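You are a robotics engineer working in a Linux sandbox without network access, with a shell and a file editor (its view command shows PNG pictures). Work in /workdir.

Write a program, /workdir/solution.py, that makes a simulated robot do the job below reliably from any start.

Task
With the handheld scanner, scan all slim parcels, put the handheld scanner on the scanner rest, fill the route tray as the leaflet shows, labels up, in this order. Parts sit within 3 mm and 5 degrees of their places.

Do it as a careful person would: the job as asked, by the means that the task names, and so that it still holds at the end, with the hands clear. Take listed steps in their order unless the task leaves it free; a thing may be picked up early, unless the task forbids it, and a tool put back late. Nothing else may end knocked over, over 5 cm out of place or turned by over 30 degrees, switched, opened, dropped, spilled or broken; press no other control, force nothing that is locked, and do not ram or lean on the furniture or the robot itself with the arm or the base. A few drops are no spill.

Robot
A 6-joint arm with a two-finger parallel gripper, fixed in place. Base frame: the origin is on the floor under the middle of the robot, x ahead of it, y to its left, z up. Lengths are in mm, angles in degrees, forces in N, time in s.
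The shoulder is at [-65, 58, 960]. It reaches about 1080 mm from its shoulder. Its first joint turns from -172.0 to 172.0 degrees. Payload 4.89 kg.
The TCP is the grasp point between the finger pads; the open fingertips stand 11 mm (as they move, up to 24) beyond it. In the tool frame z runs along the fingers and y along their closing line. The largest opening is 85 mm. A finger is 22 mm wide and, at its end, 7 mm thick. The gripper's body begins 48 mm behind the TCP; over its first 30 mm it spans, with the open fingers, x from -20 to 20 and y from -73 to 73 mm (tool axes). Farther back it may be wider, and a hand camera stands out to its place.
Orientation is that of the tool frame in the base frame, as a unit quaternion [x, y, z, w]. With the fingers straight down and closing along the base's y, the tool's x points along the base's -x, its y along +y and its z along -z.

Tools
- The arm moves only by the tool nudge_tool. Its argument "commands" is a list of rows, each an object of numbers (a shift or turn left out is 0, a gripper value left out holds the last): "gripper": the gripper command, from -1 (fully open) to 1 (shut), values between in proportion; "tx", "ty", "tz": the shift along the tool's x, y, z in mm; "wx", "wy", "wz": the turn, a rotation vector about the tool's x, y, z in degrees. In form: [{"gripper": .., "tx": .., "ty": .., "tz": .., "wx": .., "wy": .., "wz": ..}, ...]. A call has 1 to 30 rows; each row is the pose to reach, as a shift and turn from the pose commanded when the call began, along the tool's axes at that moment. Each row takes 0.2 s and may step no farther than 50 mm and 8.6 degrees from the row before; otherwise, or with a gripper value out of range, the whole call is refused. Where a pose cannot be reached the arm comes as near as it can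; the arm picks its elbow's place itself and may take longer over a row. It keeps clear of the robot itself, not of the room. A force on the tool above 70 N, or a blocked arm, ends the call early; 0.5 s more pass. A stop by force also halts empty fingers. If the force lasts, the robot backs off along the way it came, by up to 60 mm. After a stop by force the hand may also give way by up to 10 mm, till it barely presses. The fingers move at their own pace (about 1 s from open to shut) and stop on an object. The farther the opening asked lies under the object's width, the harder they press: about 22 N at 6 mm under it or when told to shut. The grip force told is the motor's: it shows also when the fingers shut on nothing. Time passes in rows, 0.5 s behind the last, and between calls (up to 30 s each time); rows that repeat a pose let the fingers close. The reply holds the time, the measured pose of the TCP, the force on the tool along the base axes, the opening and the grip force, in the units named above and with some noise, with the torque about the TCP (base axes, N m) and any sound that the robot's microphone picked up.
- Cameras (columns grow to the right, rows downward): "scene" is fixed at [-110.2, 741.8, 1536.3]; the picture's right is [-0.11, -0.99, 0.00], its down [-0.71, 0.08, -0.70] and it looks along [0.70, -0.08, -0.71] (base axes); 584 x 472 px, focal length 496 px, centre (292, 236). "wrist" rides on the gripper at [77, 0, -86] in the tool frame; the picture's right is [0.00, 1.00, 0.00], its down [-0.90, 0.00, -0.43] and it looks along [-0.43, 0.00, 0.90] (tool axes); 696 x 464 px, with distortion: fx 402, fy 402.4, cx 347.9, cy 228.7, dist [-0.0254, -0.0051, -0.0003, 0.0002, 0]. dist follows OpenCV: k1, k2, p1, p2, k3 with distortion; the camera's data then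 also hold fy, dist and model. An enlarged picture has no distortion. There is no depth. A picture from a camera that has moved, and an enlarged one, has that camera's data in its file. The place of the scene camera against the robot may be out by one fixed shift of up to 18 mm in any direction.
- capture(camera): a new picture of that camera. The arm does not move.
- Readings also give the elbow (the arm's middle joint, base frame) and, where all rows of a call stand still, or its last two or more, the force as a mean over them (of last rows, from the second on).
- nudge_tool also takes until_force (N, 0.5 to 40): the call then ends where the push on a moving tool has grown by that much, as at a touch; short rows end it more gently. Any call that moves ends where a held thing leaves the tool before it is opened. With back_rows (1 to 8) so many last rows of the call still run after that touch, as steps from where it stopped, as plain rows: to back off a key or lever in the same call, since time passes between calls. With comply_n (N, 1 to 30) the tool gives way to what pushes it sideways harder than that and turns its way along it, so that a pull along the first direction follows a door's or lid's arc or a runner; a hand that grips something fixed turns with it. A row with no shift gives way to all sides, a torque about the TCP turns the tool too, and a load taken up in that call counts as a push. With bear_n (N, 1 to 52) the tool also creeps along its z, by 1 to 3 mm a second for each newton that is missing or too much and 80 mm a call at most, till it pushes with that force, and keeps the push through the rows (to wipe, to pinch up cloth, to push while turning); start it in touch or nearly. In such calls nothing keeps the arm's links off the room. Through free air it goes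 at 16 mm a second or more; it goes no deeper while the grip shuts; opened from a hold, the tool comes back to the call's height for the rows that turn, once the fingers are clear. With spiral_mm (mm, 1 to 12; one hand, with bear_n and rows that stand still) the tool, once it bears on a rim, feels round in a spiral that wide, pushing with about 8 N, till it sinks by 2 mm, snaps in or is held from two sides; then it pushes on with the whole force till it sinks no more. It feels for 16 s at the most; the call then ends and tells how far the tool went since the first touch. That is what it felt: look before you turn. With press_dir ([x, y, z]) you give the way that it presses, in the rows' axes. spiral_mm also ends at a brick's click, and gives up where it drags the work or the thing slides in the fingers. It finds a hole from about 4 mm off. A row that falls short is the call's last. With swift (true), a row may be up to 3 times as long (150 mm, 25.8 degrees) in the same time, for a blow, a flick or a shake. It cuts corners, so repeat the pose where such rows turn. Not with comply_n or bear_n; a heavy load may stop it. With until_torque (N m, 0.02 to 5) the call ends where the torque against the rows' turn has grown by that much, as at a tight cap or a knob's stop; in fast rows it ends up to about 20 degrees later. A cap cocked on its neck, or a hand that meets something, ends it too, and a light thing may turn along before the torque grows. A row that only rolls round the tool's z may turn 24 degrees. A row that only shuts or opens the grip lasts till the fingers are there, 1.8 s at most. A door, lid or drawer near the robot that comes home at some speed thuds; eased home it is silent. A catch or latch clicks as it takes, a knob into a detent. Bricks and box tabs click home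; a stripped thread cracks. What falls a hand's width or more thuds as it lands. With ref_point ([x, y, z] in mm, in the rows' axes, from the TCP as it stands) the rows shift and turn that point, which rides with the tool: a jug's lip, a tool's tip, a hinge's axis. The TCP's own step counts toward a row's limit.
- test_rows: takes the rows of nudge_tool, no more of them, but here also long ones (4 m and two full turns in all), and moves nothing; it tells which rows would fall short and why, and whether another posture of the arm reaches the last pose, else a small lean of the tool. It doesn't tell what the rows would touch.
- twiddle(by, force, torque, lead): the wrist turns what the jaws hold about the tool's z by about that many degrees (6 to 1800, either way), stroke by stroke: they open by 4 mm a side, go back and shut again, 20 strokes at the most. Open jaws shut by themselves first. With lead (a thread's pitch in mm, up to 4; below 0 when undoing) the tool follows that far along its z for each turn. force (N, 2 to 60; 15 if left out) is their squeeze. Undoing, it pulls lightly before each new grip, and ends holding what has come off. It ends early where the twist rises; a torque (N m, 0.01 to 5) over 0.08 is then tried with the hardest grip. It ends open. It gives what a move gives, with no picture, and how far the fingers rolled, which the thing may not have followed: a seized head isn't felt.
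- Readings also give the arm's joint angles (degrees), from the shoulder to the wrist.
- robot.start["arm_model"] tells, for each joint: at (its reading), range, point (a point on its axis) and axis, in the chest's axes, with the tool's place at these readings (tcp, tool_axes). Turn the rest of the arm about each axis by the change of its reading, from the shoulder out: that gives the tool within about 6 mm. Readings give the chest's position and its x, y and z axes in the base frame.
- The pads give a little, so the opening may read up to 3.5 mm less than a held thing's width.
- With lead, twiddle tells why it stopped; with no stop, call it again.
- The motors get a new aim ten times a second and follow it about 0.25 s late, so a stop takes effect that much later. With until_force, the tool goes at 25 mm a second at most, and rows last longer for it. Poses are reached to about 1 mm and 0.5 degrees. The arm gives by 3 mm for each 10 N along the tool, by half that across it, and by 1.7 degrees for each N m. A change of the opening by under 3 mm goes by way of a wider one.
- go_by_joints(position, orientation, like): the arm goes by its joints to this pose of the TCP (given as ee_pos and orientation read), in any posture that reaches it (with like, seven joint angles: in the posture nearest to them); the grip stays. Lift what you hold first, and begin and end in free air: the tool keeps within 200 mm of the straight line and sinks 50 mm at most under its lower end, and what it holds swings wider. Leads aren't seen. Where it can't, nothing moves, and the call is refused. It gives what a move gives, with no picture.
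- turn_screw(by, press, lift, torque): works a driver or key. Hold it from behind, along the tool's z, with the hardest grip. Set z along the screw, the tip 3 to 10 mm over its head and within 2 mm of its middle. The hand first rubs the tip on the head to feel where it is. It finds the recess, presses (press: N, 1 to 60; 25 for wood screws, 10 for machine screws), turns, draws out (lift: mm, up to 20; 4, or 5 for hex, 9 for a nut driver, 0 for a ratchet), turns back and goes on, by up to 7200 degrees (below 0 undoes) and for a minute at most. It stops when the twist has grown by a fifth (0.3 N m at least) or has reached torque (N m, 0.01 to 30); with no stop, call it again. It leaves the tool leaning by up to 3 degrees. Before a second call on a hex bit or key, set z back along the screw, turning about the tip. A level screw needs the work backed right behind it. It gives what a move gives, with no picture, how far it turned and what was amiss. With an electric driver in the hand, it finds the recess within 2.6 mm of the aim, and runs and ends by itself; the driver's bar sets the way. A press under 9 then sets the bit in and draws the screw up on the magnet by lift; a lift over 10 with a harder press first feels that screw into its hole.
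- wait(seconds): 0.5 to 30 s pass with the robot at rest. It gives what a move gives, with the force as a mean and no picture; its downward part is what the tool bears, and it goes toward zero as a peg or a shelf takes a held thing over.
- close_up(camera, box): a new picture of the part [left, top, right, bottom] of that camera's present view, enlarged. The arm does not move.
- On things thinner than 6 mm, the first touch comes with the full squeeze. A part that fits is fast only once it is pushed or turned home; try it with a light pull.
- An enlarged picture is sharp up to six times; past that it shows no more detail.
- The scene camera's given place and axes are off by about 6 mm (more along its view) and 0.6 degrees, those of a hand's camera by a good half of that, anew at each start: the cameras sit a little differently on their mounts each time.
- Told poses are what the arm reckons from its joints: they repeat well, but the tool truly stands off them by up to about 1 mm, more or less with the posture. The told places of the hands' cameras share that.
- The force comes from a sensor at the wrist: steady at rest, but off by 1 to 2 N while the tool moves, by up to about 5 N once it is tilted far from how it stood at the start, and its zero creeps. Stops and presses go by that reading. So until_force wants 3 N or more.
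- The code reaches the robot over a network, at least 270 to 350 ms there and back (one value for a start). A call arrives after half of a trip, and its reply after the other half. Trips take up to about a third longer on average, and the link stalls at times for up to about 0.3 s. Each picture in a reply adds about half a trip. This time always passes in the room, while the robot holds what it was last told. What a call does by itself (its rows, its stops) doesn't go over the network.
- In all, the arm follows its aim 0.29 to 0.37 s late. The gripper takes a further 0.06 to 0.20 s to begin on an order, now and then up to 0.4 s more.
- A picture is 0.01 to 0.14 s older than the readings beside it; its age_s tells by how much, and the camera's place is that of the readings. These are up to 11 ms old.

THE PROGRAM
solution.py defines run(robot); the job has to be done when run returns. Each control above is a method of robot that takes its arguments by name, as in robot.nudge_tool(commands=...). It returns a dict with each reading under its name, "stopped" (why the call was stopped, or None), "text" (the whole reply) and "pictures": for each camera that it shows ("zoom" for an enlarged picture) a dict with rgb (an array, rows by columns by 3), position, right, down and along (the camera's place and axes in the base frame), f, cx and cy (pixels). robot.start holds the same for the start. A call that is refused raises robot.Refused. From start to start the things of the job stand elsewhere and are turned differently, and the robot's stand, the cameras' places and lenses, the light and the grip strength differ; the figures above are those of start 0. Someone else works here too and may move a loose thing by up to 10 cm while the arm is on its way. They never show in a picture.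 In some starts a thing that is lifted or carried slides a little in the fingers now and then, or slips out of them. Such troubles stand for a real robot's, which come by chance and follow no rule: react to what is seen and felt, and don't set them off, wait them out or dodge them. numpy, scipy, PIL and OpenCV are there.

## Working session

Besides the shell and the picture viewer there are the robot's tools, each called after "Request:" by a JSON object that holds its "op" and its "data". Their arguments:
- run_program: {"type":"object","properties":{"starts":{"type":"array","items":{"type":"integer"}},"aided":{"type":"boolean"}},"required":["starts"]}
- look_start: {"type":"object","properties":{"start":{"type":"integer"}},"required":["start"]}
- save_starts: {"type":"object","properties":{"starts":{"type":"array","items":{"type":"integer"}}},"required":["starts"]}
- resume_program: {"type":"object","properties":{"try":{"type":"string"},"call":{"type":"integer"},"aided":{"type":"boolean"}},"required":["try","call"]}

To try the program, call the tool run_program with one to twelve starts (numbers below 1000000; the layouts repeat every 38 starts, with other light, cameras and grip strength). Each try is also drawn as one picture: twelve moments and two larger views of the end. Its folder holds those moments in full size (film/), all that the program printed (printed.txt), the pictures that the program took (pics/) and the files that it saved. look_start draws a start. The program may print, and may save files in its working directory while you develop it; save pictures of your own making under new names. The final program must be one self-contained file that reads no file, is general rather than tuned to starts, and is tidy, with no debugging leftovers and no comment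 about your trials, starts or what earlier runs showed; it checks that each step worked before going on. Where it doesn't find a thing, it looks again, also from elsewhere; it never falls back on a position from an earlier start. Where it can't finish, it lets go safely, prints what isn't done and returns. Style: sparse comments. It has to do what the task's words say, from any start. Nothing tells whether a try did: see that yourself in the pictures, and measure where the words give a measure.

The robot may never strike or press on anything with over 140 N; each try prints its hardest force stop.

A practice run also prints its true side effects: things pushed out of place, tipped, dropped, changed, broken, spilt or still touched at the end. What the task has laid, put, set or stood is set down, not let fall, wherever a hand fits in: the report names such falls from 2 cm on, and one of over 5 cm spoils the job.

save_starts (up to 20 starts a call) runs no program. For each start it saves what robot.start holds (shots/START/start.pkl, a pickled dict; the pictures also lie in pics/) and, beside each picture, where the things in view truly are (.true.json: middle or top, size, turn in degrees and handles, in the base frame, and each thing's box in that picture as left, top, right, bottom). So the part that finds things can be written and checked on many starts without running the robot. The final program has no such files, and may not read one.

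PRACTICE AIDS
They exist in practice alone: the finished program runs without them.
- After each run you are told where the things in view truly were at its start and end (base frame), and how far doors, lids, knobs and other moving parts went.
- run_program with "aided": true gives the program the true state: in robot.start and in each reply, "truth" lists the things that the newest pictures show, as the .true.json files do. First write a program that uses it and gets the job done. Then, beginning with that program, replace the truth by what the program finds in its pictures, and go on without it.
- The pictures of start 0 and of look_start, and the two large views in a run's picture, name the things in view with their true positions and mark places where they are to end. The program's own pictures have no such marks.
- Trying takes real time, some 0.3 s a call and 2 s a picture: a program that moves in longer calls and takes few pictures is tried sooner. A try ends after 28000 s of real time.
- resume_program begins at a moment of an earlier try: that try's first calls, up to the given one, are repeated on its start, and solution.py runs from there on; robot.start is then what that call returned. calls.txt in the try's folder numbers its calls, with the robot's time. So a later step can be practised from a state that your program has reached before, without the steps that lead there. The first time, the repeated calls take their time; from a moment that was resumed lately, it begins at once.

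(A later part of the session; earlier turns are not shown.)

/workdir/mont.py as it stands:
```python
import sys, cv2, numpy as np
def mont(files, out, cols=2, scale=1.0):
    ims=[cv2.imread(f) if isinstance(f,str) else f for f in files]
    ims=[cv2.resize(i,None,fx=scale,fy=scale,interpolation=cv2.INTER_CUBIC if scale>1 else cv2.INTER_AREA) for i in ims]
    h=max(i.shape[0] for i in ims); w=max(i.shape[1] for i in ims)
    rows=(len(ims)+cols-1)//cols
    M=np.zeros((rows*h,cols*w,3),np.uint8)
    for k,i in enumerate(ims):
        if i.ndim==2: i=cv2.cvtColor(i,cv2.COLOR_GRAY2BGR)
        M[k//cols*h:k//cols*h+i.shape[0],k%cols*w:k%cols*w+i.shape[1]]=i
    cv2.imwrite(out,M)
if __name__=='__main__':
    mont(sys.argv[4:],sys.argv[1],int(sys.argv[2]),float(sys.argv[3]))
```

```bash
cd /workdir && cat src/30_arm.py; sed -n 1,215p src/40_job.py
```

```text
# ---------------------------------------------------------------- the arm

DOWN = pitch(180)
ARM_ROOT = np.array([60.0, 0.0, 960.0])


def posture(tool):
    """The arm's stretch and the angles of its first and last joint for a pose of the tool."""
    wrist = tool[:3, 3] - 242 * tool[:3, 2] - ARM_ROOT
    first = np.arctan2(wrist[1], wrist[0]) - np.arcsin(min(1.0, 134 / np.hypot(*wrist[:2])))
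    ahead = np.array([np.cos(first), np.sin(first), 0])
    link = np.cross(tool[:3, 2], (-ahead[1], ahead[0], 0))
    link /= np.linalg.norm(link)
    end = wrist - 100 * link
    last = np.arctan2(tool[:3, 1] @ link, -tool[:3, 0] @ link)
    return np.hypot(end @ ahead, end[2]), np.degrees(first), np.degrees(last)


def reachable(tool):
    stretch, _, last = posture(tool)
    return stretch <= 813 and abs(last) <= 171


def drawn_in(tool):
    """The pose, brought towards the robot until it lies well within reach."""
    outward = tool[:2, 3] - ARM_ROOT[:2]
    for _ in range(100):
        if posture(tool)[0] <= 800:
            break
        tool = frame(*(-5 * outward / np.linalg.norm(outward))) @ tool
    return tool


def swing(start, goal):
    """Waypoints between two poses that turn the last joint within its range."""
    yaws = []
    for pose in (start, goal):
        _, first, last = posture(pose)
        yaws.append(yaw_of(pose) + 360 * round((first - last - yaw_of(pose)) / 360))
    leans = [frame(yaw=-yaw) @ frame(*-pose[:3, 3]) @ pose for yaw, pose in zip(yaws, (start, goal))]
    count = 2 + int(abs(yaws[1] - yaws[0]) / 30)
    return [drawn_in(frame(*(start[:3, 3] + (goal[:3, 3] - start[:3, 3]) * share), yaws[0] + (yaws[1] - yaws[0]) * share)
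                     @ blend(*leans, share)) for share in np.linspace(0, 1, count + 1)]


def hand_points(opening):
    """Points on the outside of fingers, gripper body and camera, in the tool frame."""
    half, tip = opening / 2, fingertip(opening)
    profile = np.array([(11, half + 7, tip), (11, half + 8, tip - 12), (8, half + 14, tip - 20), (8, half + 23, tip - 37),
                        (14, half + 33, tip - 49), (20, max(64, half + 33), -66)])
    flank = np.concatenate([np.linspace(a, b, 5) for a, b in zip(profile, profile[1:])])
    return np.concatenate([flank * (x, y, 1) for x in np.linspace(-1, 1, 5) for y in (-1, 1)]
                          + [corners((-60, -40), (-30, -15, 0, 15, 30), (-60,)),
                             corners((62, 95), (-25, 0, 25), (-75,)), corners((-20, 20), (-15, 0, 15), (-48,))])


class Arm:
    def __init__(self, robot):
        self.robot = robot
        self.mount = np.eye(4)
        self.take(robot.start)
        self.aim = self.pose
        self.tool_from_camera = between(View(robot.start["pictures"]["wrist"]).told, self.pose)

    def take(self, reply):
        self.pose = np.eye(4)
        self.pose[:3, :3] = Rotation.from_quat(reply["orientation"]).as_matrix()
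        self.pose[:3, 3] = reply["ee_pos"]
        self.opening, self.stopped = reply["width"], reply["stopped"]

    def follow(self, goals, step, **options):
        """Goes through the poses; tells whether it came to the last without a stop."""
        poses, start = [], self.aim
        for goal in goals:
            turn = np.linalg.norm(untwist(between(start, goal))[3:])
            count = int(np.ceil(max(np.linalg.norm(goal[:3, 3] - start[:3, 3]) / step, turn / 7, 1e-3)))
            poses += [blend(start, goal, (k + 1) / count) for k in range(count)]
            start = goal
        for first in range(0, len(poses), 20):
            part = poses[first:first + 20]
            rows = [dict(zip(("tx", "ty", "tz", "wx", "wy", "wz"), untwist(between(self.aim, pose)).tolist()))
                    for pose in part + [part[-1]]]
            self.take(self.robot.nudge_tool(commands=rows, **options))
            if self.stopped or not near(self.pose, part[-1], 15, 3):
                self.aim = self.pose
                return False
            self.aim = blend(part[-1], self.pose, 0.35)  # works off the servos' offset without chasing their scatter
        return True

    def move(self, *goals, step=30.0):
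        if not self.follow(goals, step):
            raise Trouble(f"the arm stopped short ({self.stopped or 'out of reach'})")

    def settle(self, goal):
        for _ in range(3):
            if not near(self.pose, goal, 0.5, 0.25):
                self.move(goal, step=10)

    def feel(self, goal, step, force=4.0):
        """Goes towards a pose until it touches; tells how far it stayed from it."""
        self.follow([goal], step, until_force=force)
        return np.linalg.norm(self.pose[:3, 3] - goal[:3, 3])

    def grip(self, opening):
        command = float(np.clip(1 - 2 * opening / FULL_OPENING, -1, 1))
        self.take(self.robot.nudge_tool(commands=[{"gripper": command}]))
        if self.stopped:
            self.aim = self.pose

    def view(self):
        view = View(self.robot.capture(camera="wrist")["pictures"]["wrist"], self.mount)
        self.pose = view.told @ self.tool_from_camera
        view.hide_hand(self.pose, self.opening)
        return view


# ---------------------------------------------------------------- the job

Task = namedtuple("Task", "thing grips place")
CRUISE = DESK + 92
ATTEMPTS = 8
PARKING = frame(-118, 0, 0, 180) @ pitch(14.7) @ frame(-78, 0, SCANNER[2])  # nose on the floor, tail on the middle wall


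class Place(namedtuple("Place", "holder local")):
    """A pose that goes along with a holder or, without one, is fixed."""

    @property
    def pose(self):
        return self.holder.pose @ self.local if self.holder else self.local


def make_grip(thing, depth, offset=0.0, tilt=0.0, side=0.0, askew=0.0):
    """The tool in a thing's frame: fingertips `depth` below the top and `offset` from the middle,
    the hand tilted along the length or askew across it."""
    tip = frame(offset, 0, 11 * np.sin(np.radians(tilt)) - depth)
    return tip @ roll(askew) @ frame(yaw=side) @ DOWN @ pitch(tilt) @ frame(z=-fingertip(thing.size[1]))


def grips_for(thing, depths, offsets, tilts, askews=(0,)):
    """All these grips from both sides, the plainest first, but for those in which a finger would miss."""
    options = sorted(product(depths, offsets, tilts, (0, 180), askews), key=lambda o: (
        (depths[0] - o[0]) / 3 + abs(o[1]) / 10 + abs(o[2] - tilts[0]) / 12 + abs(o[4]) / 2.5))
    return [make_grip(thing, *o) for o in options if not o[4] or o[0] - thing.size[1] / 2 * np.tan(np.radians(abs(o[4]))) > 5]


class Job:
    def __init__(self, robot):
        self.robot, self.arm = robot, Arm(robot)
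        self.tray, self.stand = Tray("route tray", TRAY), Stand("stand", BOARD)
        self.scanner = Scanner("scanner", SCANNER)
        self.dividers = [Divider(f"divider {n + 1}", DIVIDER) for n in range(len(SLOTS))]
        self.card = Card("route card", CARD)
        self.parcels = [Parcel(code) for code in PARCELS]
        self.stand.parts = {divider: frame(*spot, DIVIDER[2] + 0.7) for divider, spot in zip(self.dividers, DIVIDER_RACK)}
        self.stand.parts[self.card] = frame(*CARD_RACK, CARD[2] + 0.7)
        self.load = self.held = self.origin = self.way = None
        self.scanned, self.vain = set(), []

    # -------- getting about

    def travel(self, goal, opening=None):
        """Goes high enough and by way of the tray's middle line, away from what stands at the back.
        The fingers take their opening up there, clear of everything."""
        arm, above, ends = self.arm, [], []
        if near(arm.pose, goal, 30, 10) and (opening is None or abs(opening - arm.opening) < 3):
            return arm.move(goal)
        hanging = hand_points(min(arm.opening, opening or FULL_OPENING))
        if self.load:
            hanging = np.vstack([hanging, apply(self.held, self.load.hull())])
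        for pose in (arm.pose, goal):
            behind = max(0.0, between(self.tray.pose, pose)[1, 3])
            rise = max(0.0, CRUISE - apply(pose, hanging)[:, 2].min())
            above.append(raised(pose, rise))
            ends.append(frame(*(-behind * self.tray.pose[:2, 1])) @ above[-1])
        path = [drawn_in(above[0]), *swing(*ends), drawn_in(above[1])]
        if behind > 135:
            arm.move(*path[:-1])
            if arm.feel(path[-1], 5.0, 6.0) > 3:
                arm.move(path[-2], step=10)
                raise Trouble("the way is blocked")
            path = path[-1:]
        arm.move(*path, *[goal] * int(rise < 4))
        if opening is not None:
            arm.grip(opening)
        if rise >= 4 and arm.feel(goal, 5.0, 8.0) > 3:
            self.check_stop()
            arm.move(path[-1], step=10)
            raise Trouble("the way down is blocked")

    def tool_for(self, pose):
        return pose @ np.linalg.inv(self.held)

    def view_over(self, spot, height=340.0):
        """A wide view of the desk round a point given in the tray's frame."""
        goal = self.tray.pose @ frame(spot[0], spot[1] - height / 4, height, 90) @ DOWN
        self.travel(drawn_in(goal))
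        view = self.arm.view()
        if self.load:
            view.hide(apply(self.arm.pose @ self.held, self.load.hull()))
        return view

    # -------- finding

    def others(self, thing):
        return [other for other in (self.scanner, self.card, *self.dividers, *self.parcels) if other is not thing]

    def holder_of(self, thing):
        return next((holder for holder in (self.tray, self.stand) if thing in holder.parts), None)

    def file(self, thing):
        """Notes in which holder a thing lies, if in any."""
        for holder in (self.tray, self.stand):
            holder.parts.pop(thing, None)
            if holder.pose is not None and np.all(np.abs(between(holder.pose, thing.pose)[:2, 3]) < (140, 128)):
                holder.parts[thing] = between(holder.pose, thing.pose)

    def spot_in(self, view, thing, spot):
        """Looks for a thing in a picture, round a point given in the tray's frame."""
        if isinstance(thing, Sheet):
            views = [view, self.view_over((spot[0], spot[1] - 70), 230)]
            for each, other in product(views, self.others(thing)):
                if isinstance(other, (type(thing), Parcel, Scanner)):
                    each.hide(apply(other.pose, other.hull()))
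            found = thing.find_in_two(views, self.tray.pose @ frame(*spot, TRAY_DEPTH))
        else:
            found = thing.find(view, [self.tray.pose @ frame(*spot, level - TRAY_FLOOR) for level in thing.levels()])
        if found and not isinstance(thing, Holder):
            self.file(thing)
        return found

    def locate(self, thing, hint=None):
        """Looks for a thing where it was last seen or is to be expected, then all over the desk."""
        holder = self.holder_of(thing)
        if holder:
            self.locate(holder)
            del holder.parts[thing]
        x, y = between(self.tray.pose, thing.pose)[:2, 3] if hint is None else hint
        spots = sorted(product(range(-450, 451, 150), (-80, 35)), key=lambda spot: np.hypot(spot[0] - x, spot[1] - y))
        for spot in [(x, min(y, 35))] + spots:
            view = self.view_over(spot)
            if self.spot_in(view, thing, spot):
                if isinstance(thing, Parcel):
                    self.update_parcels(view, spot, thing)
                return view
        raise Trouble(f"the {thing.name} was not found")

    def update_parcels(self, view, spot, found):
        for parcel in self.parcels:
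            if parcel is not found and not self.holder_of(parcel) and (parcel.pose is None or not parcel.track(view)):
                self.spot_in(view, parcel, spot)

    def find_tray(self):
        for _ in range(3):
            scene = View(self.robot.capture(camera="scene")["pictures"]["scene"])
            for _, pose in self.tray.candidates(scene, frame(550, 350, TRAY_FLOOR), 600, range(0, 180, 6))[:3]:
                outward = pose[:2, 3] - ARM_ROOT[:2]
                if not 350 < np.linalg.norm(outward) < 1000:
                    continue
                self.tray.pose = pose if outward @ pose[:2, 1] > 0 else pose @ frame(yaw=180)
                view = self.view_over((0, 0), 390)
                if self.tray.find(view, [self.tray.pose], FREE):
                    self.tray.pose = self.tray.facing(view, self.tray.pose)
                    return
        raise Trouble("the route tray was not found")

    def calibrate_camera(self):
        """Finds the tray and, from four views of it, how the camera really sits on the hand."""
        for _ in range(3):
            self.find_tray()
            views, poses = [], []
            for turn, x, height in ((-140, -40, 190), (-50, 40, 110), (50, -40, 190), (140, 40, 110)):
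                above = self.tray.pose @ frame(x, -20, height) @ DOWN
                self.travel(drawn_in(frame(*above[:3, 3], posture(above)[1] + turn) @ DOWN))
                views.append(self.arm.view())
                start = next((pose for _, pose in self.tray.candidates(views[-1], self.tray.pose, 30)), self.tray.pose)
                poses.append(fit(views[-1:], start, self.tray.edges, FREE, (10.0, 5.0, 3.0)).pose)
            mount, pose = calibrate(views, poses, self.tray.pose, self.tray.labels())
            checks = [fit([view], pose, self.tray.edges) for view in views]
            if all(check.share > 0.6 and near(check.pose, pose, 1.5, 0.5) for check in checks):
                self.arm.mount, self.tray.pose = mount, pose
                return
        raise Trouble("the hand camera could not be calibrated")

    def survey(self):
        self.calibrate_camera()
        for parcel in self.parcels:
            if parcel.pose is None:
                self.locate(parcel, (-330, 0))
        view = self.locate(self.stand, (350, -30))
        rest = (between(self.tray.pose, self.stand.pose) @ frame(*REST))[:2, 3]
        if not self.spot_in(view, self.scanner, rest):
            self.locate(self.scanner, rest)

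    # -------- taking and setting down

    def solids(self, without):
        holders = (self.tray, self.stand)
        return ([(thing.pose, thing.size) for thing in self.others(without)]
                + [(raised(holder.pose, -1), holder.size) for holder in holders] + [(frame(z=DESK - 1), (9999, 9999, 99))]
                + [(holder.pose @ place, size) for holder in holders for place, size in holder.fixtures])

    def choose(self, thing, grips, place):
        """The first grip and way in that the arm reaches with the hand clear of the other things;
        grips that have just come to nothing, or that would lay the hand low, go last."""
        def drawbacks(grip):
            tool = thing.pose @ grip
            return sum(near(tool, other, 8, 8) for other in self.vain) + (tool[2, 2] > -0.65)

        hand, solids = hand_points(thing.opening), self.solids(thing)
        for margin, way, grip in product((2.0, 0.0, -1.9), thing.ways_in(place.local), sorted(grips, key=drawbacks)):
            tools = [thing.pose @ grip, place.holder.pose @ way @ grip]
            tools += [raised(tool, thing.lift) for tool in tools] + [thing.hover(grip)]
            if all(map(reachable, tools)):
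                points = np.vstack([apply(tool, hand) for tool in tools])
                if all(box_distance(points, *solid).min() > margin for solid in solids):
                    return grip, way
        raise Trouble("no grip is within reach")

    def look_at(self, thing):
        """Measures a thing near the hand, and the holder that it lies in."""
        view, holder = self.arm.view(), self.holder_of(thing)
        if holder:
            holder.track(view)
        if not thing.track(view):
            return False
        self.file(thing)
        return True

    def approach(self, thing, grips, place):
        """Brings the open hand over a thing, ready for a grip that suits the place."""
```

```bash
cd /workdir && sed -n 216,490p src/40_job.py; cat dev/debug.py
```

```text
        for _ in range(3):
            planned = thing.pose
            grip, self.way = self.choose(thing, grips, place)
            self.vain.append(planned @ grip)
            self.travel(thing.hover(grip), thing.opening)
            if not (thing.sideways or self.look_at(thing)):
                break
            if near(planned, thing.pose, 10, 5):
                return grip
        raise Trouble("it is not where it was seen")

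    def take(self, thing, grip):
        arm, seen = self.arm, thing.pose
        goal, hover = seen @ grip, thing.hover(grip)
        arm.settle(hover)
        arrived = arm.feel(goal, 5.0, 5.0) <= 2.5
        if not (arrived and (thing.sideways or thing.track(arm.view(), free=FLAT)) and near(seen, thing.pose, 2.5, 3)):
            arm.move(hover)
            raise Trouble("the fingers did not get round it")
        along, _, up = between(arm.pose @ np.linalg.inv(grip), seen)[:3, 3]
        arm.grip(0)
        if arm.opening > thing.size[1] + 3:
            arm.grip(thing.opening)
            arm.move(hover)
            raise Trouble("the fingers caught something else")
        self.vain.clear()
        source = self.holder_of(thing)
        self.origin = Place(source, source.parts.pop(thing)) if source else Place(None, seen)
        self.load, self.held = thing, np.linalg.inv(grip) @ frame(along, 0, up)
        arm.move(raised(arm.aim, 6), raised(goal, thing.lift), step=12)
        self.check_hold()

    def scoop_up(self, divider, place):
        """A divider that lies flat is laid on the rack's first pegs, where a finger gets under it and tips it up."""
        x, y = DIVIDER_RACK[0]
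        pegs = Place(self.stand, frame(x, y - 2, PEG[2] + DIVIDER[1]))
        by_its_width = grips_for(divider, (9, 4, 2.5), (0, -20, 20, -40, 40, -55, 55), (0, 20))
        self.take(divider, self.approach(divider, by_its_width, pegs))
        self.deliver(pegs)
        if np.linalg.norm(between(pegs.pose, divider.pose)[:3, 3]) > 4:
            raise Trouble("it does not lie on the pegs")
        divider.tip_up(self.stand.pose @ frame(x, y + PEG[1] / 2, PEG[2]), 30)
        self.file(divider)
        self.take(divider, self.approach(divider, grips_for(divider, (12,), (0,), (0, 10, 20)), place))

    def holds(self):
        return self.arm.opening > max(1.2, self.load.size[1] - 6)

    def check_hold(self):
        """Measures how the load sits in the fingers; returns the view of what lies round it."""
        arm, thing = self.arm, self.load
        view = arm.view()
        if not self.holds() or not thing.track_in_hand(view, arm.pose @ self.held):
            raise Trouble("it has slipped")
        self.held = between(arm.pose, thing.pose)
        view.hide(apply(thing.pose, thing.hull()))
        return view

    def carry_over(self, place):
        """Brings the load over a place, checking on both; a holder that the load hides is measured from higher up."""
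        def hover():
            return raised(self.tool_for(place.pose), self.load.lift)

        unmoved = False
        for _ in range(4):
            expected = place.pose
            self.travel(hover())
            if not (place.holder.track(self.check_hold()) or unmoved):
                self.locate(place.holder)
                unmoved = near(expected, place.pose, 4, 2)
            elif near(self.arm.pose, hover(), 15, 5):
                return
        raise Trouble(f"the {place.holder.name} is not where it was seen")

    def lower(self, target):
        """Brings the load down to just over a pose without a touch; returns the pose that let it in."""
        arm, thing = self.arm, self.load
        hover = raised(self.tool_for(target), thing.lift)
        arm.settle(hover)
        for shift in thing.tries:
            aim = target @ frame(*shift)
            if all(arm.feel(self.tool_for(aim @ frame(z=height)), step) <= 2.5 for height, step in thing.descent):
                return aim
            self.check_stop()
            arm.move(raised(arm.pose, 12), step=6)
        arm.move(hover, step=10)
        raise Trouble("it met something on the way down")

    def set_down(self, target):
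        """Lowers the load until it rests, and lets go."""
        arm, thing = self.arm, self.load
        hover, below = raised(self.tool_for(target), thing.lift), self.tool_for(target @ frame(z=-30))
        if arm.feel(below, 2.0, 6.0) > 31.5:
            self.check_stop()
            arm.feel(below, 2.0, 10.0)
        arm.grip(thing.opening)
        self.load, thing.pose = None, target
        arm.move(raised(arm.aim, 20), hover, step=15)

    def check_stop(self):
        if "left the tool" in (self.arm.stopped or ""):
            raise Trouble("it has slipped out")

    def seat(self, place):
        """The pose of a place, turned the way round that was chosen for it."""
        return place.pose @ frame(yaw=yaw_of(between(place.local, self.way)))

    def deliver(self, place):
        thing, way = self.load, Place(place.holder, self.way)
        self.carry_over(way)
        self.set_down(self.lower(way.pose))
        thing.pose = self.seat(place)
        self.file(thing)
        if not self.look_at(thing):
            raise Trouble("it is not seen in its place")

    def put_back(self):
        """Sets the load down where it was taken from, however it hangs in the fingers."""
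        thing, origin = self.load, self.origin
        hover = raised(self.tool_for(origin.pose), thing.lift)
        self.travel(hover)
        self.arm.settle(hover)
        self.set_down(origin.pose)
        self.file(thing)

    def recover(self, thing):
        """After a hitch: goes on with a load that is seen in the fingers, or else looks for the thing anew."""
        arm = self.arm
        if self.load:
            arm.grip(0)
            if not self.holds():
                thing.pose, self.load = arm.pose @ self.held, None
                arm.grip(FULL_OPENING)
            elif isinstance(thing, Sheet) or not thing.track_in_hand(arm.view(), arm.pose @ self.held):
                self.put_back()
            else:
                self.held = between(arm.pose, thing.pose)
                return
        self.locate(thing)

    def persist(self, thing, attempt, failure):
        """Repeats an attempt until it tells of success."""
        hitch = False
        for _ in range(ATTEMPTS):
            try:
                if hitch:
                    self.recover(thing)
                hitch = False
                if attempt():
                    return
            except Trouble as trouble:
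                print(f"{thing.name}: {trouble}")
                hitch = True
        raise Failure(failure)

    def put(self, thing, grips, place):
        def attempt():
            if thing.flat:
                self.scoop_up(thing, place)
            if not self.load:
                grip = self.approach(thing, grips, place)
                if thing.sits_at(place.pose) or thing.sits_at(self.seat(place)):
                    return True
                self.take(thing, grip)
            self.deliver(place)
            return thing.sits_at(place.pose)

        self.persist(thing, attempt, f"the {thing.name} could not be put in its place")

    def arrange(self, tasks):
        for task in tasks:
            self.put(*task)
        self.inspect(tasks)

    def inspect(self, tasks):
        """Looks from above whether the things of one holder are still in their places, and mends what is not."""
        for _ in range(2):
            view = self.locate(tasks[0].place.holder)
            amiss = [task for task in tasks if not (task.thing.track(view, free=FLAT) and task.thing.sits_at(task.place.pose, 2.0))]
            if not amiss:
                return
            for task in amiss:
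                self.locate(task.thing)
                self.put(*task)

    def stand_clear(self):
        """Sets down whatever is held and raises the hand."""
        arm = self.arm
        if self.load and self.holds():
            with suppress(Trouble):
                self.put_back()
        if self.load and self.holds():
            arm.feel(raised(arm.pose, DESK - arm.pose[2, 3]), 5.0, 6.0)
            arm.grip(self.load.opening)
        arm.follow([drawn_in(raised(arm.pose, max(0.0, CRUISE + 150 - arm.pose[2, 3])))], 20.0)

    # -------- the steps

    def scanner_task(self, holder, local):
        grips = grips_for(self.scanner, (17, 12, 8), (-14, -30, -46), (0, 15, 30), (0, -8, 8, -16, 16))
        return Task(self.scanner, grips, Place(holder, local))

    def aim_at(self, parcel):
        """Brings the beam down on a label, flat at first so that it reads no other; returns the code read."""
        label, along_row = parcel.pose[:3, 3], yaw_of(self.tray.pose) + 180
        for (slope, distance), turn in product(((52, 120), (47, 160), (43, 200), (41, 250)), (0, -30, -55, -75)):
            poses = [frame(*label, along_row + turn) @ pitch(angle) @ frame(-distance - SCANNER[0] / 2, 0, 9)
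                     for angle in np.linspace(20, slope, 4)]
            if all(reachable(self.tool_for(pose)) for pose in poses):
                self.travel(self.tool_for(poses[0]))
                self.arm.move(*map(self.tool_for, poses[1:]), step=20)
                view = self.arm.view()
                self.scanner.track(view, [self.arm.pose @ self.held], GRIPPED)
                return self.scanner.shown_code(view)
        raise Trouble("its label is out of reach")

    def scan(self, parcel):
        """The side keys give one read for each grip. The scanner is regripped in the empty tray,
        where it lies nose down and its beam meets no label."""
        scanner, _, parking = task = self.scanner_task(self.tray, PARKING)
        if self.load or not near(parking.pose, scanner.pose, 8, 5):
            self.put(*task)
        if parcel.code not in self.scanned:
            self.take(scanner, self.approach(scanner, [make_grip(scanner, 17, 18.5, 35, 180)], parking))
            self.scanned.add(self.aim_at(parcel))
            self.deliver(parking)
        if parcel.code not in self.scanned:
            self.locate(parcel)
        return parcel.code in self.scanned

    def scan_parcels(self):
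        for parcel in self.parcels:
            self.persist(self.scanner, partial(self.scan, parcel), f"the {parcel.name} could not be scanned")

    def return_scanner(self):
        self.put(*self.scanner_task(self.stand, frame(*REST)))

    def insert_dividers(self):
        self.arrange([Task(divider, grips_for(divider, (15, 9), (0, -27, 27, -37, 37), (20, 35)),
                           Place(self.tray, frame(*slot, DIVIDER[2]))) for divider, slot in zip(self.dividers, SLOTS)])

    def insert_card(self):
        pocket = Place(self.tray, frame(*POCKET, TRAY_DEPTH - POCKET_DEPTH + CARD[2]))
        by_a_corner = grips_for(self.card, (22,), (-15, 15), (45,))
        self.put(self.card, grips_for(self.card, (38, 22), (0,), (20, 35)) + by_a_corner, pocket)

    def place_parcels(self):
        tasks = []
        for parcel in self.parcels:
            depth = min(24, parcel.size[2] - TRAY_DEPTH - 4)
            grips = grips_for(parcel, (depth, depth - 3, depth - 6), (0, -12, 12, -24, 24), (0, 12, 24, 35), (0, -4, 4, -8, 8, -12, 12))
            tasks.append(Task(parcel, grips, Place(self.tray, frame(*parcel.kind.cell, parcel.size[2]))))
        self.arrange(tasks)

    def check_scanner(self):
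        self.inspect([self.scanner_task(self.stand, frame(*REST))])


def run(robot):
    job = Job(robot)
    steps = [("find the things", job.survey), ("scan the parcels", job.scan_parcels),
             ("put the scanner on its rest", job.return_scanner), ("insert the dividers", job.insert_dividers),
             ("insert the route card", job.insert_card), ("put the parcels in the tray", job.place_parcels),
             ("check that the scanner is still on its rest", job.check_scanner)]
    for number, (_, step) in enumerate(steps):
        try:
            step()
        except (Trouble, Failure, robot.Refused) as trouble:
            print(f"Stopped: {trouble}. Not done: " + "; ".join(name for name, _ in steps[number:]) + ".")
            break
    job.stand_clear()


# ================= development only =================
import time as _time
np.set_printoptions(precision=2, suppress=True, linewidth=200)
_S = dict(clock=0, truth={}, n=-2, shots=0)
_print = print
_log = open('log.txt', 'w')
def log(*a): _print(*a, file=_log, flush=True)
def print(*a): log('!!', *a); _print(f"[{_S['n']}]", *a)
_View = View.__init__
def _vinit(self, picture, mount=np.eye(4)):
    _S['n'] += 1; _View(self, picture, mount)
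View.__init__ = _vinit
_take = Arm.take
def take(self, reply):
    _S['clock'] = reply['clock']; _S['n'] += 1; _S['reply'] = reply
    if reply['stopped']: log(f"      [{_S['n']} t={reply['clock']:.0f}] STOP {reply['stopped'][:52]} F={np.array(reply['wrist_force'])} at {np.array(reply['ee_pos'])} w={reply['width']}")
    for l in reply['text'].split('\n'):
        if 'heard' in l and 'click' not in l or 'short' in l: log(f"      [{_S['n']} t={reply['clock']:.0f}] {l}")
    return _take(self, reply)
Arm.take = take
def _xyz(T): return np.r_[T[:3, 3], yaw_of(T)]
_fit = fit
def fit(view, pose, model, free=FLAT, reaches=(6.0, 3.0, 1.5)):
    r = _fit(view, pose, model, free, reaches); _S.setdefault('fits', []).append((pose, r)); return r
_track = Thing.track
def track(self, view, starts=None, free=None, reaches=(6.0, 3.0, 1.5)):
    _S['fits'] = []
    ok = _track(self, view, starts, free, reaches)
    if not _S['fits']: return ok
    p0, r = min(_S['fits'], key=lambda f: np.linalg.norm(f[1].pose[:3, 3] - self.pose[:3, 3]) if ok else -f[1].count)
    if len(_S['fits']) > 1 and self.pose is not None and near(_S['fits'][0][0], r.pose, 25, 20): p0 = _S['fits'][0][0]
    log(f"    [{_S['n']}] track {self.name} {'ok' if ok else 'FAIL'} d={untwist(between(p0, r.pose))} share={r.share:.2f} n={r.count} at {_xyz(r.pose)}")
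    return ok
Thing.track = track
_feel = Arm.feel
def feel(self, goal, step, force=4.0):
    d = _feel(self, goal, step, force)
    log(f"    [{_S['n']}] feel step {step} left {between(frame(*goal[:3,3]), self.pose)[:3,3]} F={np.array(_S['reply']['wrist_force'])} w={self.opening}")
    return d
Arm.feel = feel
_grip = Arm.grip
def grip(self, opening):
    _grip(self, opening)
    if opening == 0: log(f"    [{_S['n']}] shut w={self.opening} f={_S['reply']['finger_force']}")
Arm.grip = grip
def _wrap(cls, name, show):
    f = getattr(cls, name)
    def g(self, *a, **k):
        r = f(self, *a, **k); log(f"  [{_S['n']} t={_S['clock']:.0f}] {name}: {show(self, a, r)}"); return r
    setattr(cls, name, g)
_wrap(Job, 'calibrate_camera', lambda s, a, r: f"{untwist(s.arm.mount)} tray {_xyz(s.tray.pose)}")
_wrap(Job, 'choose', lambda s, a, r: f"{a[0].name} grip {r[0][:3,3]} z {r[0][:3,2]} x {r[0][0,0]:.1f} place {untwist(r[1])}")
_wrap(Job, 'aim_at', lambda s, a, r: f"{a[0].code} -> {r}")
_sits = Thing.sits_at
def sits_at(self, place, leeway=1.0):
    r = _sits(self, place, leeway)
    if near(place, self.pose, 30, 999): log(f"  [{_S['n']} t={_S['clock']:.0f}] sits: {self.name} {r} {untwist(between(place, self.pose))}")
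    return r
Thing.sits_at = sits_at
_two = Sheet.find_in_two
def find_in_two(self, views, around):
    _S['fits'] = []; ok = _two(self, views, around)
    b = max((r for _, r in _S['fits']), key=lambda r: r.score if r.share > .4 else -1e9)
    log(f"    [{_S['n']}] two {self.name} {ok} share={b.share:.2f} n={b.count} score={b.score} mid {apply(self.pose, [0, 0, -self.size[2] / 2])} yaw {yaw_of(self.pose):.0f} up {self.pose[2, :3]} flat {self.flat}")
    return ok
Sheet.find_in_two = find_in_two
```

```bash
cd /workdir && cat dev/ld.py; ls runs/045_start76 runs/045_start76/pics | head -60; cat runs/045_start76/log.txt | cut -c1-220 | head -70
```

```text
import json, glob, pickle, sys, time
sys.path.insert(0,'/workdir')
from mont import mont
for _f in sorted(glob.glob('/workdir/src/*.py')): exec(open(_f).read())
np.set_printoptions(precision=2,suppress=True,linewidth=200)
def load(path):
    d=json.load(open(path[:-4]+'.json')); d={k:(np.array(v) if isinstance(v,list) else v) for k,v in d.items()}
    d['rgb']=cv2.imread(path)[:,:,::-1].copy(); return d
def xyz(T): return np.r_[T[:3,3],yaw_of(T)]
def tool_of(v):
    C=np.eye(4); C[:3,:3]=np.array([[0,1,0],[-.9024,0,-.4309],[-.4309,0,.9024]]).T; C[:3,3]=76.7,0,-86.4
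    return v.told@np.linalg.inv(C)
def bgr(im,gain=1): return np.clip(im*gain,0,255).astype(np.uint8)[:,:,::-1].copy()
def overlay(v,items,s=1):
    im=bgr(v.rgb); im[v.clear==0]//=2
    im=cv2.resize(im,None,fx=s,fy=s,interpolation=cv2.INTER_CUBIC)
    for T,model in items:
        for u in (v.project(apply(T,model(between(T,v.pose)[:3,3]).points))+.5)*s-.5:
            cv2.circle(im,(int(round(u[0])),int(round(u[1]))),1 if s>1 else 0,(0,0,255),-1)
    return im
def truths(s): return json.load(open(f'/workdir/shots/{s}/pics/000_scene.true.json'))['things']
def pic(run,call):
    "the picture file taken by a call"
    D=rdir(run)
    caps=[int(l.split()[0]) for l in open(D+'/calls.txt') if 'capture' in l or 'close_up' in l]
    fs=sorted(f for f in glob.glob(D+'/pics/*.png') if not f.split('/')[-1].startswith('000'))
    fs.sort(key=lambda f:int(f.split('/')[-1].split('_')[0]))
    return fs[caps.index(call)]
def mount_of(run):
    import re
    l=[l for l in open(rdir(run)+'/log.txt') if 'calibrate_camera' in l][0]
    return twist([float(x) for x in re.findall(r': \[(.*?)\]',l)[0].split()])
def view_of(run,call,w=None):
    v=View(load(pic(run,call)),mount_of(run))
    if w is not None: v.hide_hand(tool_of(v),w)
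    return v
def marks(v,pose,model,reach=1.5,s=1,gain=1):
    e=model(between(pose,v.pose)[:3,3]); seen,found,px,ac=find_edges(v,pose,e,reach)
    u=v.project(apply(pose,e.points)); r=np.abs(((u-px)*ac).sum(1))
    im=bgr(v.rgb,gain); im[v.clear==0]=im[v.clear==0]*0.6; im=cv2.resize(im,None,fx=s,fy=s,interpolation=cv2.INTER_CUBIC)
    for a,se,fo,rr in zip(u,seen,found,r):
        if se: cv2.circle(im,tuple(np.round((a+.5)*s-.5).astype(int)),1,(0,255,0) if fo and rr<.8 else (0,255,255) if fo else (0,0,255),-1)
    return im
def rdir(run): return f'/workdir/runs/{run}' if isinstance(run,str) else glob.glob(f'/workdir/runs/{run:03d}_*')[0]
runs/045_start76:
calls.txt
film
film.png
log.txt
pics
printed.txt
solution.py

runs/045_start76/pics:
378_wrist.json
378_wrist.png
382_wrist.json
382_wrist.png
384_wrist.json
384_wrist.png
388_wrist.json
388_wrist.png
390_wrist.json
390_wrist.png
395_wrist.json
395_wrist.png
399_wrist.json
399_wrist.png
401_wrist.json
401_wrist.png
403_wrist.json
403_wrist.png
408_wrist.json
408_wrist.png
411_wrist.json
411_wrist.png
413_wrist.json
413_wrist.png
415_wrist.json
415_wrist.png
420_wrist.json
420_wrist.png
422_wrist.json
422_wrist.png
424_wrist.json
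424_wrist.png
426_wrist.json
426_wrist.png
430_wrist.json
430_wrist.png
432_wrist.json
432_wrist.png
434_wrist.json
434_wrist.png
436_wrist.json
436_wrist.png
439_wrist.json
439_wrist.png
441_wrist.json
441_wrist.png
443_wrist.json
443_wrist.png
445_wrist.json
445_wrist.png
    [5] two divider 4 True share=0.73 n=133 score=83 mid [770.66 396.05 755.56] yaw 114 up [-0.39 -0.3   0.87] flat True
  [5 t=675] choose: divider 4 grip [-40.     0.    21.25] z [ 0.  0. -1.] x -1.0 place [-60. -82.  19.   0.   0.   0.]
    [8] feel step 5.0 left [ 0.37  0.02 -0.32] F=[ 0.8 -1.9  0.2] w=41.2
    [9] track stand ok d=[0.   0.18 0.   0.   0.   0.07] share=0.55 n=151 at [828.33 308.92 758.   -41.9 ]
    [9] track divider 4 ok d=[-3.03  0.83 -2.    7.14 -3.81  3.44] share=0.58 n=72 at [770.74 393.11 756.49 114.41]
  [9 t=685] choose: divider 4 grip [-40.     0.    21.25] z [ 0.  0. -1.] x -1.0 place [-60. -82.  19.   0.   0.   0.]
    [11] track stand ok d=[ 0.09 -0.18  0.    0.    0.   -0.04] share=0.62 n=156 at [828.28 308.73 758.   -41.95]
    [11] track divider 4 ok d=[ 2.43  1.61 -4.76 11.76 -8.36  4.56] share=0.67 n=76 at [769.87 393.25 750.98 115.49]
  [11 t=688] choose: divider 4 grip [-63.12   0.    22.08] z [ 0.34 -0.   -0.94] x 0.9 place [-60. -82.  19.   0.   0.   0.]
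    [15] feel step 5.0 left [ 0.07  0.14 -0.53] F=[ 0.1 -0.6  1. ] w=41.2
    [16] track stand ok d=[-1.02  0.02  0.    0.    0.    0.12] share=0.63 n=116 at [827.53 309.42 758.   -41.83]
    [16] track divider 4 FAIL d=[-26.21   2.94  10.78 -21.87 -38.02  -7.01] share=0.00 n=81 at [777.12 371.77 767.06 105.78]
!! divider 4: it is not where it was seen
    [19] track stand ok d=[0.32 0.62 0.   0.   0.   1.67] share=0.86 n=337 at [828.19 309.65 758.   -42.07]
    [23] two divider 4 True share=0.50 n=142 score=102 mid [761.69 391.83 777.17] yaw 119 up [-0.    0.11  0.99] flat True
  [23 t=715] choose: divider 4 grip [-8.12  0.   22.08] z [ 0.34 -0.   -0.94] x 0.9 place [-60. -82.  19.   0.   0.   0.]
    [27] feel step 5.0 left [ 0.45 -0.07  0.02] F=[-1.   0.   1.3] w=41.2
    [28] track stand FAIL d=[-0.35  0.84  0.    0.    0.    0.2 ] share=0.32 n=109 at [828.49 310.51 758.   -41.86]
    [28] track divider 4 FAIL d=[ -2.31  -0.28  -1.14 -32.92  -8.69  -1.56] share=0.00 n=74 at [763.13 390.   778.01 114.79]
!! divider 4: it is not where it was seen
    [31] track stand ok d=[ 0.11 -0.34  0.    0.    0.    1.62] share=0.95 n=395 at [828.03 309.33 758.   -42.12]
    [35] two divider 4 True share=0.68 n=121 score=66 mid [759.51 391.84 782.23] yaw 116 up [-0.11  0.09  0.99] flat True
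  [35 t=742] choose: divider 4 grip [-0.    0.   19.75] z [ 0.  0. -1.] x -1.0 place [-60. -82.  19.   0.   0.   0.]
    [38] feel step 5.0 left [ 0.26  0.11 -0.13] F=[-0.3  0.1  1. ] w=41.2
    [39] track stand ok d=[ 0.11 -0.12  0.    0.    0.    0.19] share=0.69 n=133 at [828.04 309.17 758.   -41.93]
    [39] track divider 4 FAIL d=[-1.24 -2.12  7.63 -2.11  4.69  1.67] share=0.54 n=72 at [762.03 392.64 791.7  118.33]
!! divider 4: it is not where it was seen
    [41] track stand ok d=[-0.35  0.14  0.    0.    0.    1.68] share=0.93 n=390 at [827.88 309.51 758.   -42.06]
    [45] two divider 4 True share=0.75 n=139 score=102 mid [761.4  392.18 777.37] yaw 119 up [-0.    0.05  1.  ] flat True
  [45 t=762] choose: divider 4 grip [ 0.   -0.   19.75] z [-0.  0. -1.] x 1.0 place [-60. -82.  19.   0.   0.   0.]
    [48] feel step 5.0 left [ 0.   -0.16 -0.12] F=[-0.4 -0.3  1.2] w=41.2
    [49] track stand ok d=[ 1.13 -0.85  0.    0.    0.   -0.28] share=0.53 n=116 at [828.15 308.12 758.   -42.34]
    [49] track divider 4 FAIL d=[  0.47  -0.34  -3.29 -31.69  -3.92  -0.31] share=0.00 n=80 at [762.09 391.65 776.06 117.34]
!! divider 4: it is not where it was seen
    [51] track stand ok d=[-1.5   1.01  0.    0.    0.    1.74] share=0.94 n=386 at [827.76 309.89 758.   -42.  ]
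    [55] two divider 4 False share=0.66 n=123 score=61 mid [761.21 392.5  777.37] yaw 119 up [-0.    0.05  1.  ] flat True
    [59] two divider 4 False share=0.59 n=128 score=44 mid [761.21 392.5  777.37] yaw 119 up [-0.    0.05  1.  ] flat True
    [63] two divider 4 True share=0.56 n=93 score=48 mid [762.08 391.57 775.14] yaw 119 up [-0.01 -0.08  1.  ] flat True
  [63 t=801] choose: divider 4 grip [-28.12   0.    17.08] z [ 0.34 -0.   -0.94] x 0.9 place [-60. -82.  19.   0.   0.   0.]
    [66] feel step 5.0 left [ 0.06 -0.36 -0.34] F=[ 0.2 -0.5  1.6] w=41.2
    [67] track stand FAIL d=[0.16 0.66 0.   0.   0.   0.14] share=0.34 n=122 at [828.32 310.27 758.   -41.86]
    [67] track divider 4 FAIL d=[  0.38  -1.05  -6.97 -34.13  -0.75   0.25] share=0.00 n=105 at [763.18 392.54 770.26 119.23]
!! divider 4: it is not where it was seen
    [69] track stand ok d=[ 0.22 -0.1   0.    0.    0.    1.74] share=0.95 n=376 at [827.85 309.66 758.   -42.  ]
    [73] two divider 4 True share=0.69 n=128 score=74 mid [763.55 388.66 776.92] yaw 125 up [0.24 0.01 0.97] flat True
  [73 t=824] choose: divider 4 grip [-0.    0.   19.75] z [ 0.  0. -1.] x -1.0 place [-60. -82.  19.   0.   0.   0.]
    [76] feel step 5.0 left [0.13 0.16 0.68] F=[0.1 0.3 1.7] w=41.2
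    [77] track stand ok d=[ 0.2  -0.21  0.    0.    0.    0.08] share=0.76 n=149 at [827.86 309.37 758.   -41.92]
    [77] track divider 4 FAIL d=[  0.14  -0.79  -9.3  -19.24 -18.65  -7.24] share=0.58 n=69 at [762.95 390.21 769.86 110.25]
!! divider 4: it is not where it was seen
    [79] track stand ok d=[-0.2  -0.09  0.    0.    0.    1.77] share=0.95 n=382 at [827.65 309.44 758.   -41.97]
    [83] two divider 4 True share=0.73 n=133 score=83 mid [763.64 388.75 776.18] yaw 125 up [0.24 0.01 0.97] flat True
  [83 t=847] choose: divider 4 grip [ 0.   -0.   19.75] z [-0.  0. -1.] x 1.0 place [-60. -82.  19.   0.   0.   0.]
    [86] feel step 5.0 left [ 0.17 -0.18  0.53] F=[-0.3  0.5  1.4] w=41.2
    [87] track stand ok d=[-0.07  0.18  0.    0.    0.    0.09] share=0.66 n=129 at [827.73 309.62 758.   -41.88]
    [87] track divider 4 FAIL d=[  3.27   1.61  21.27 -45.01  -8.56  -6.29] share=0.00 n=66 at [763.74 386.04 799.57 100.64]
!! divider 4: it is not where it was seen
    [89] track stand ok d=[0.23 0.06 0.   0.   0.   1.79] share=0.95 n=388 at [827.94 309.51 758.   -41.95]
    [93] two divider 4 True share=0.75 n=141 score=105 mid [761.09 391.94 777.72] yaw 119 up [-0.    0.07  1.  ] flat True
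  [93 t=870] choose: divider 4 grip [-28.12   0.    17.08] z [ 0.34 -0.   -0.94] x 0.9 place [-60. -82.  19.   0.   0.   0.]
    [96] feel step 5.0 left [0.42 0.1  0.05] F=[-0.7  0.1  1.5] w=41.2
    [97] track stand ok d=[-0.39 -0.29  0.    0.    0.    0.12] share=0.45 n=97 at [827.45 309.55 758.   -41.82]
    [97] track divider 4 FAIL d=[  2.14  -1.66  -5.5  -11.02   5.45   0.09] share=0.58 n=70 at [760.63 394.38 774.11 119.79]
!! divider 4: it is not where it was seen
!! Stopped the divider 4 could not be put in its place
```

```bash
cd /workdir && python3 - <<'E'
import sys; sys.path.insert(0,'dev')
from ld import *
fs=sorted(glob.glob('runs/045_start76/pics/*.png'))
ims=[cv2.imread(f) for f in [fs[0],fs[1],fs[2],fs[6],fs[7],fs[8]]]
rows=[np.hstack(ims[:2]),np.hstack(ims[2:4]),np.hstack(ims[4:6])]
cv2.imwrite('tmp/v045.png',np.vstack(rows))
E
```

```text
(no output)
```

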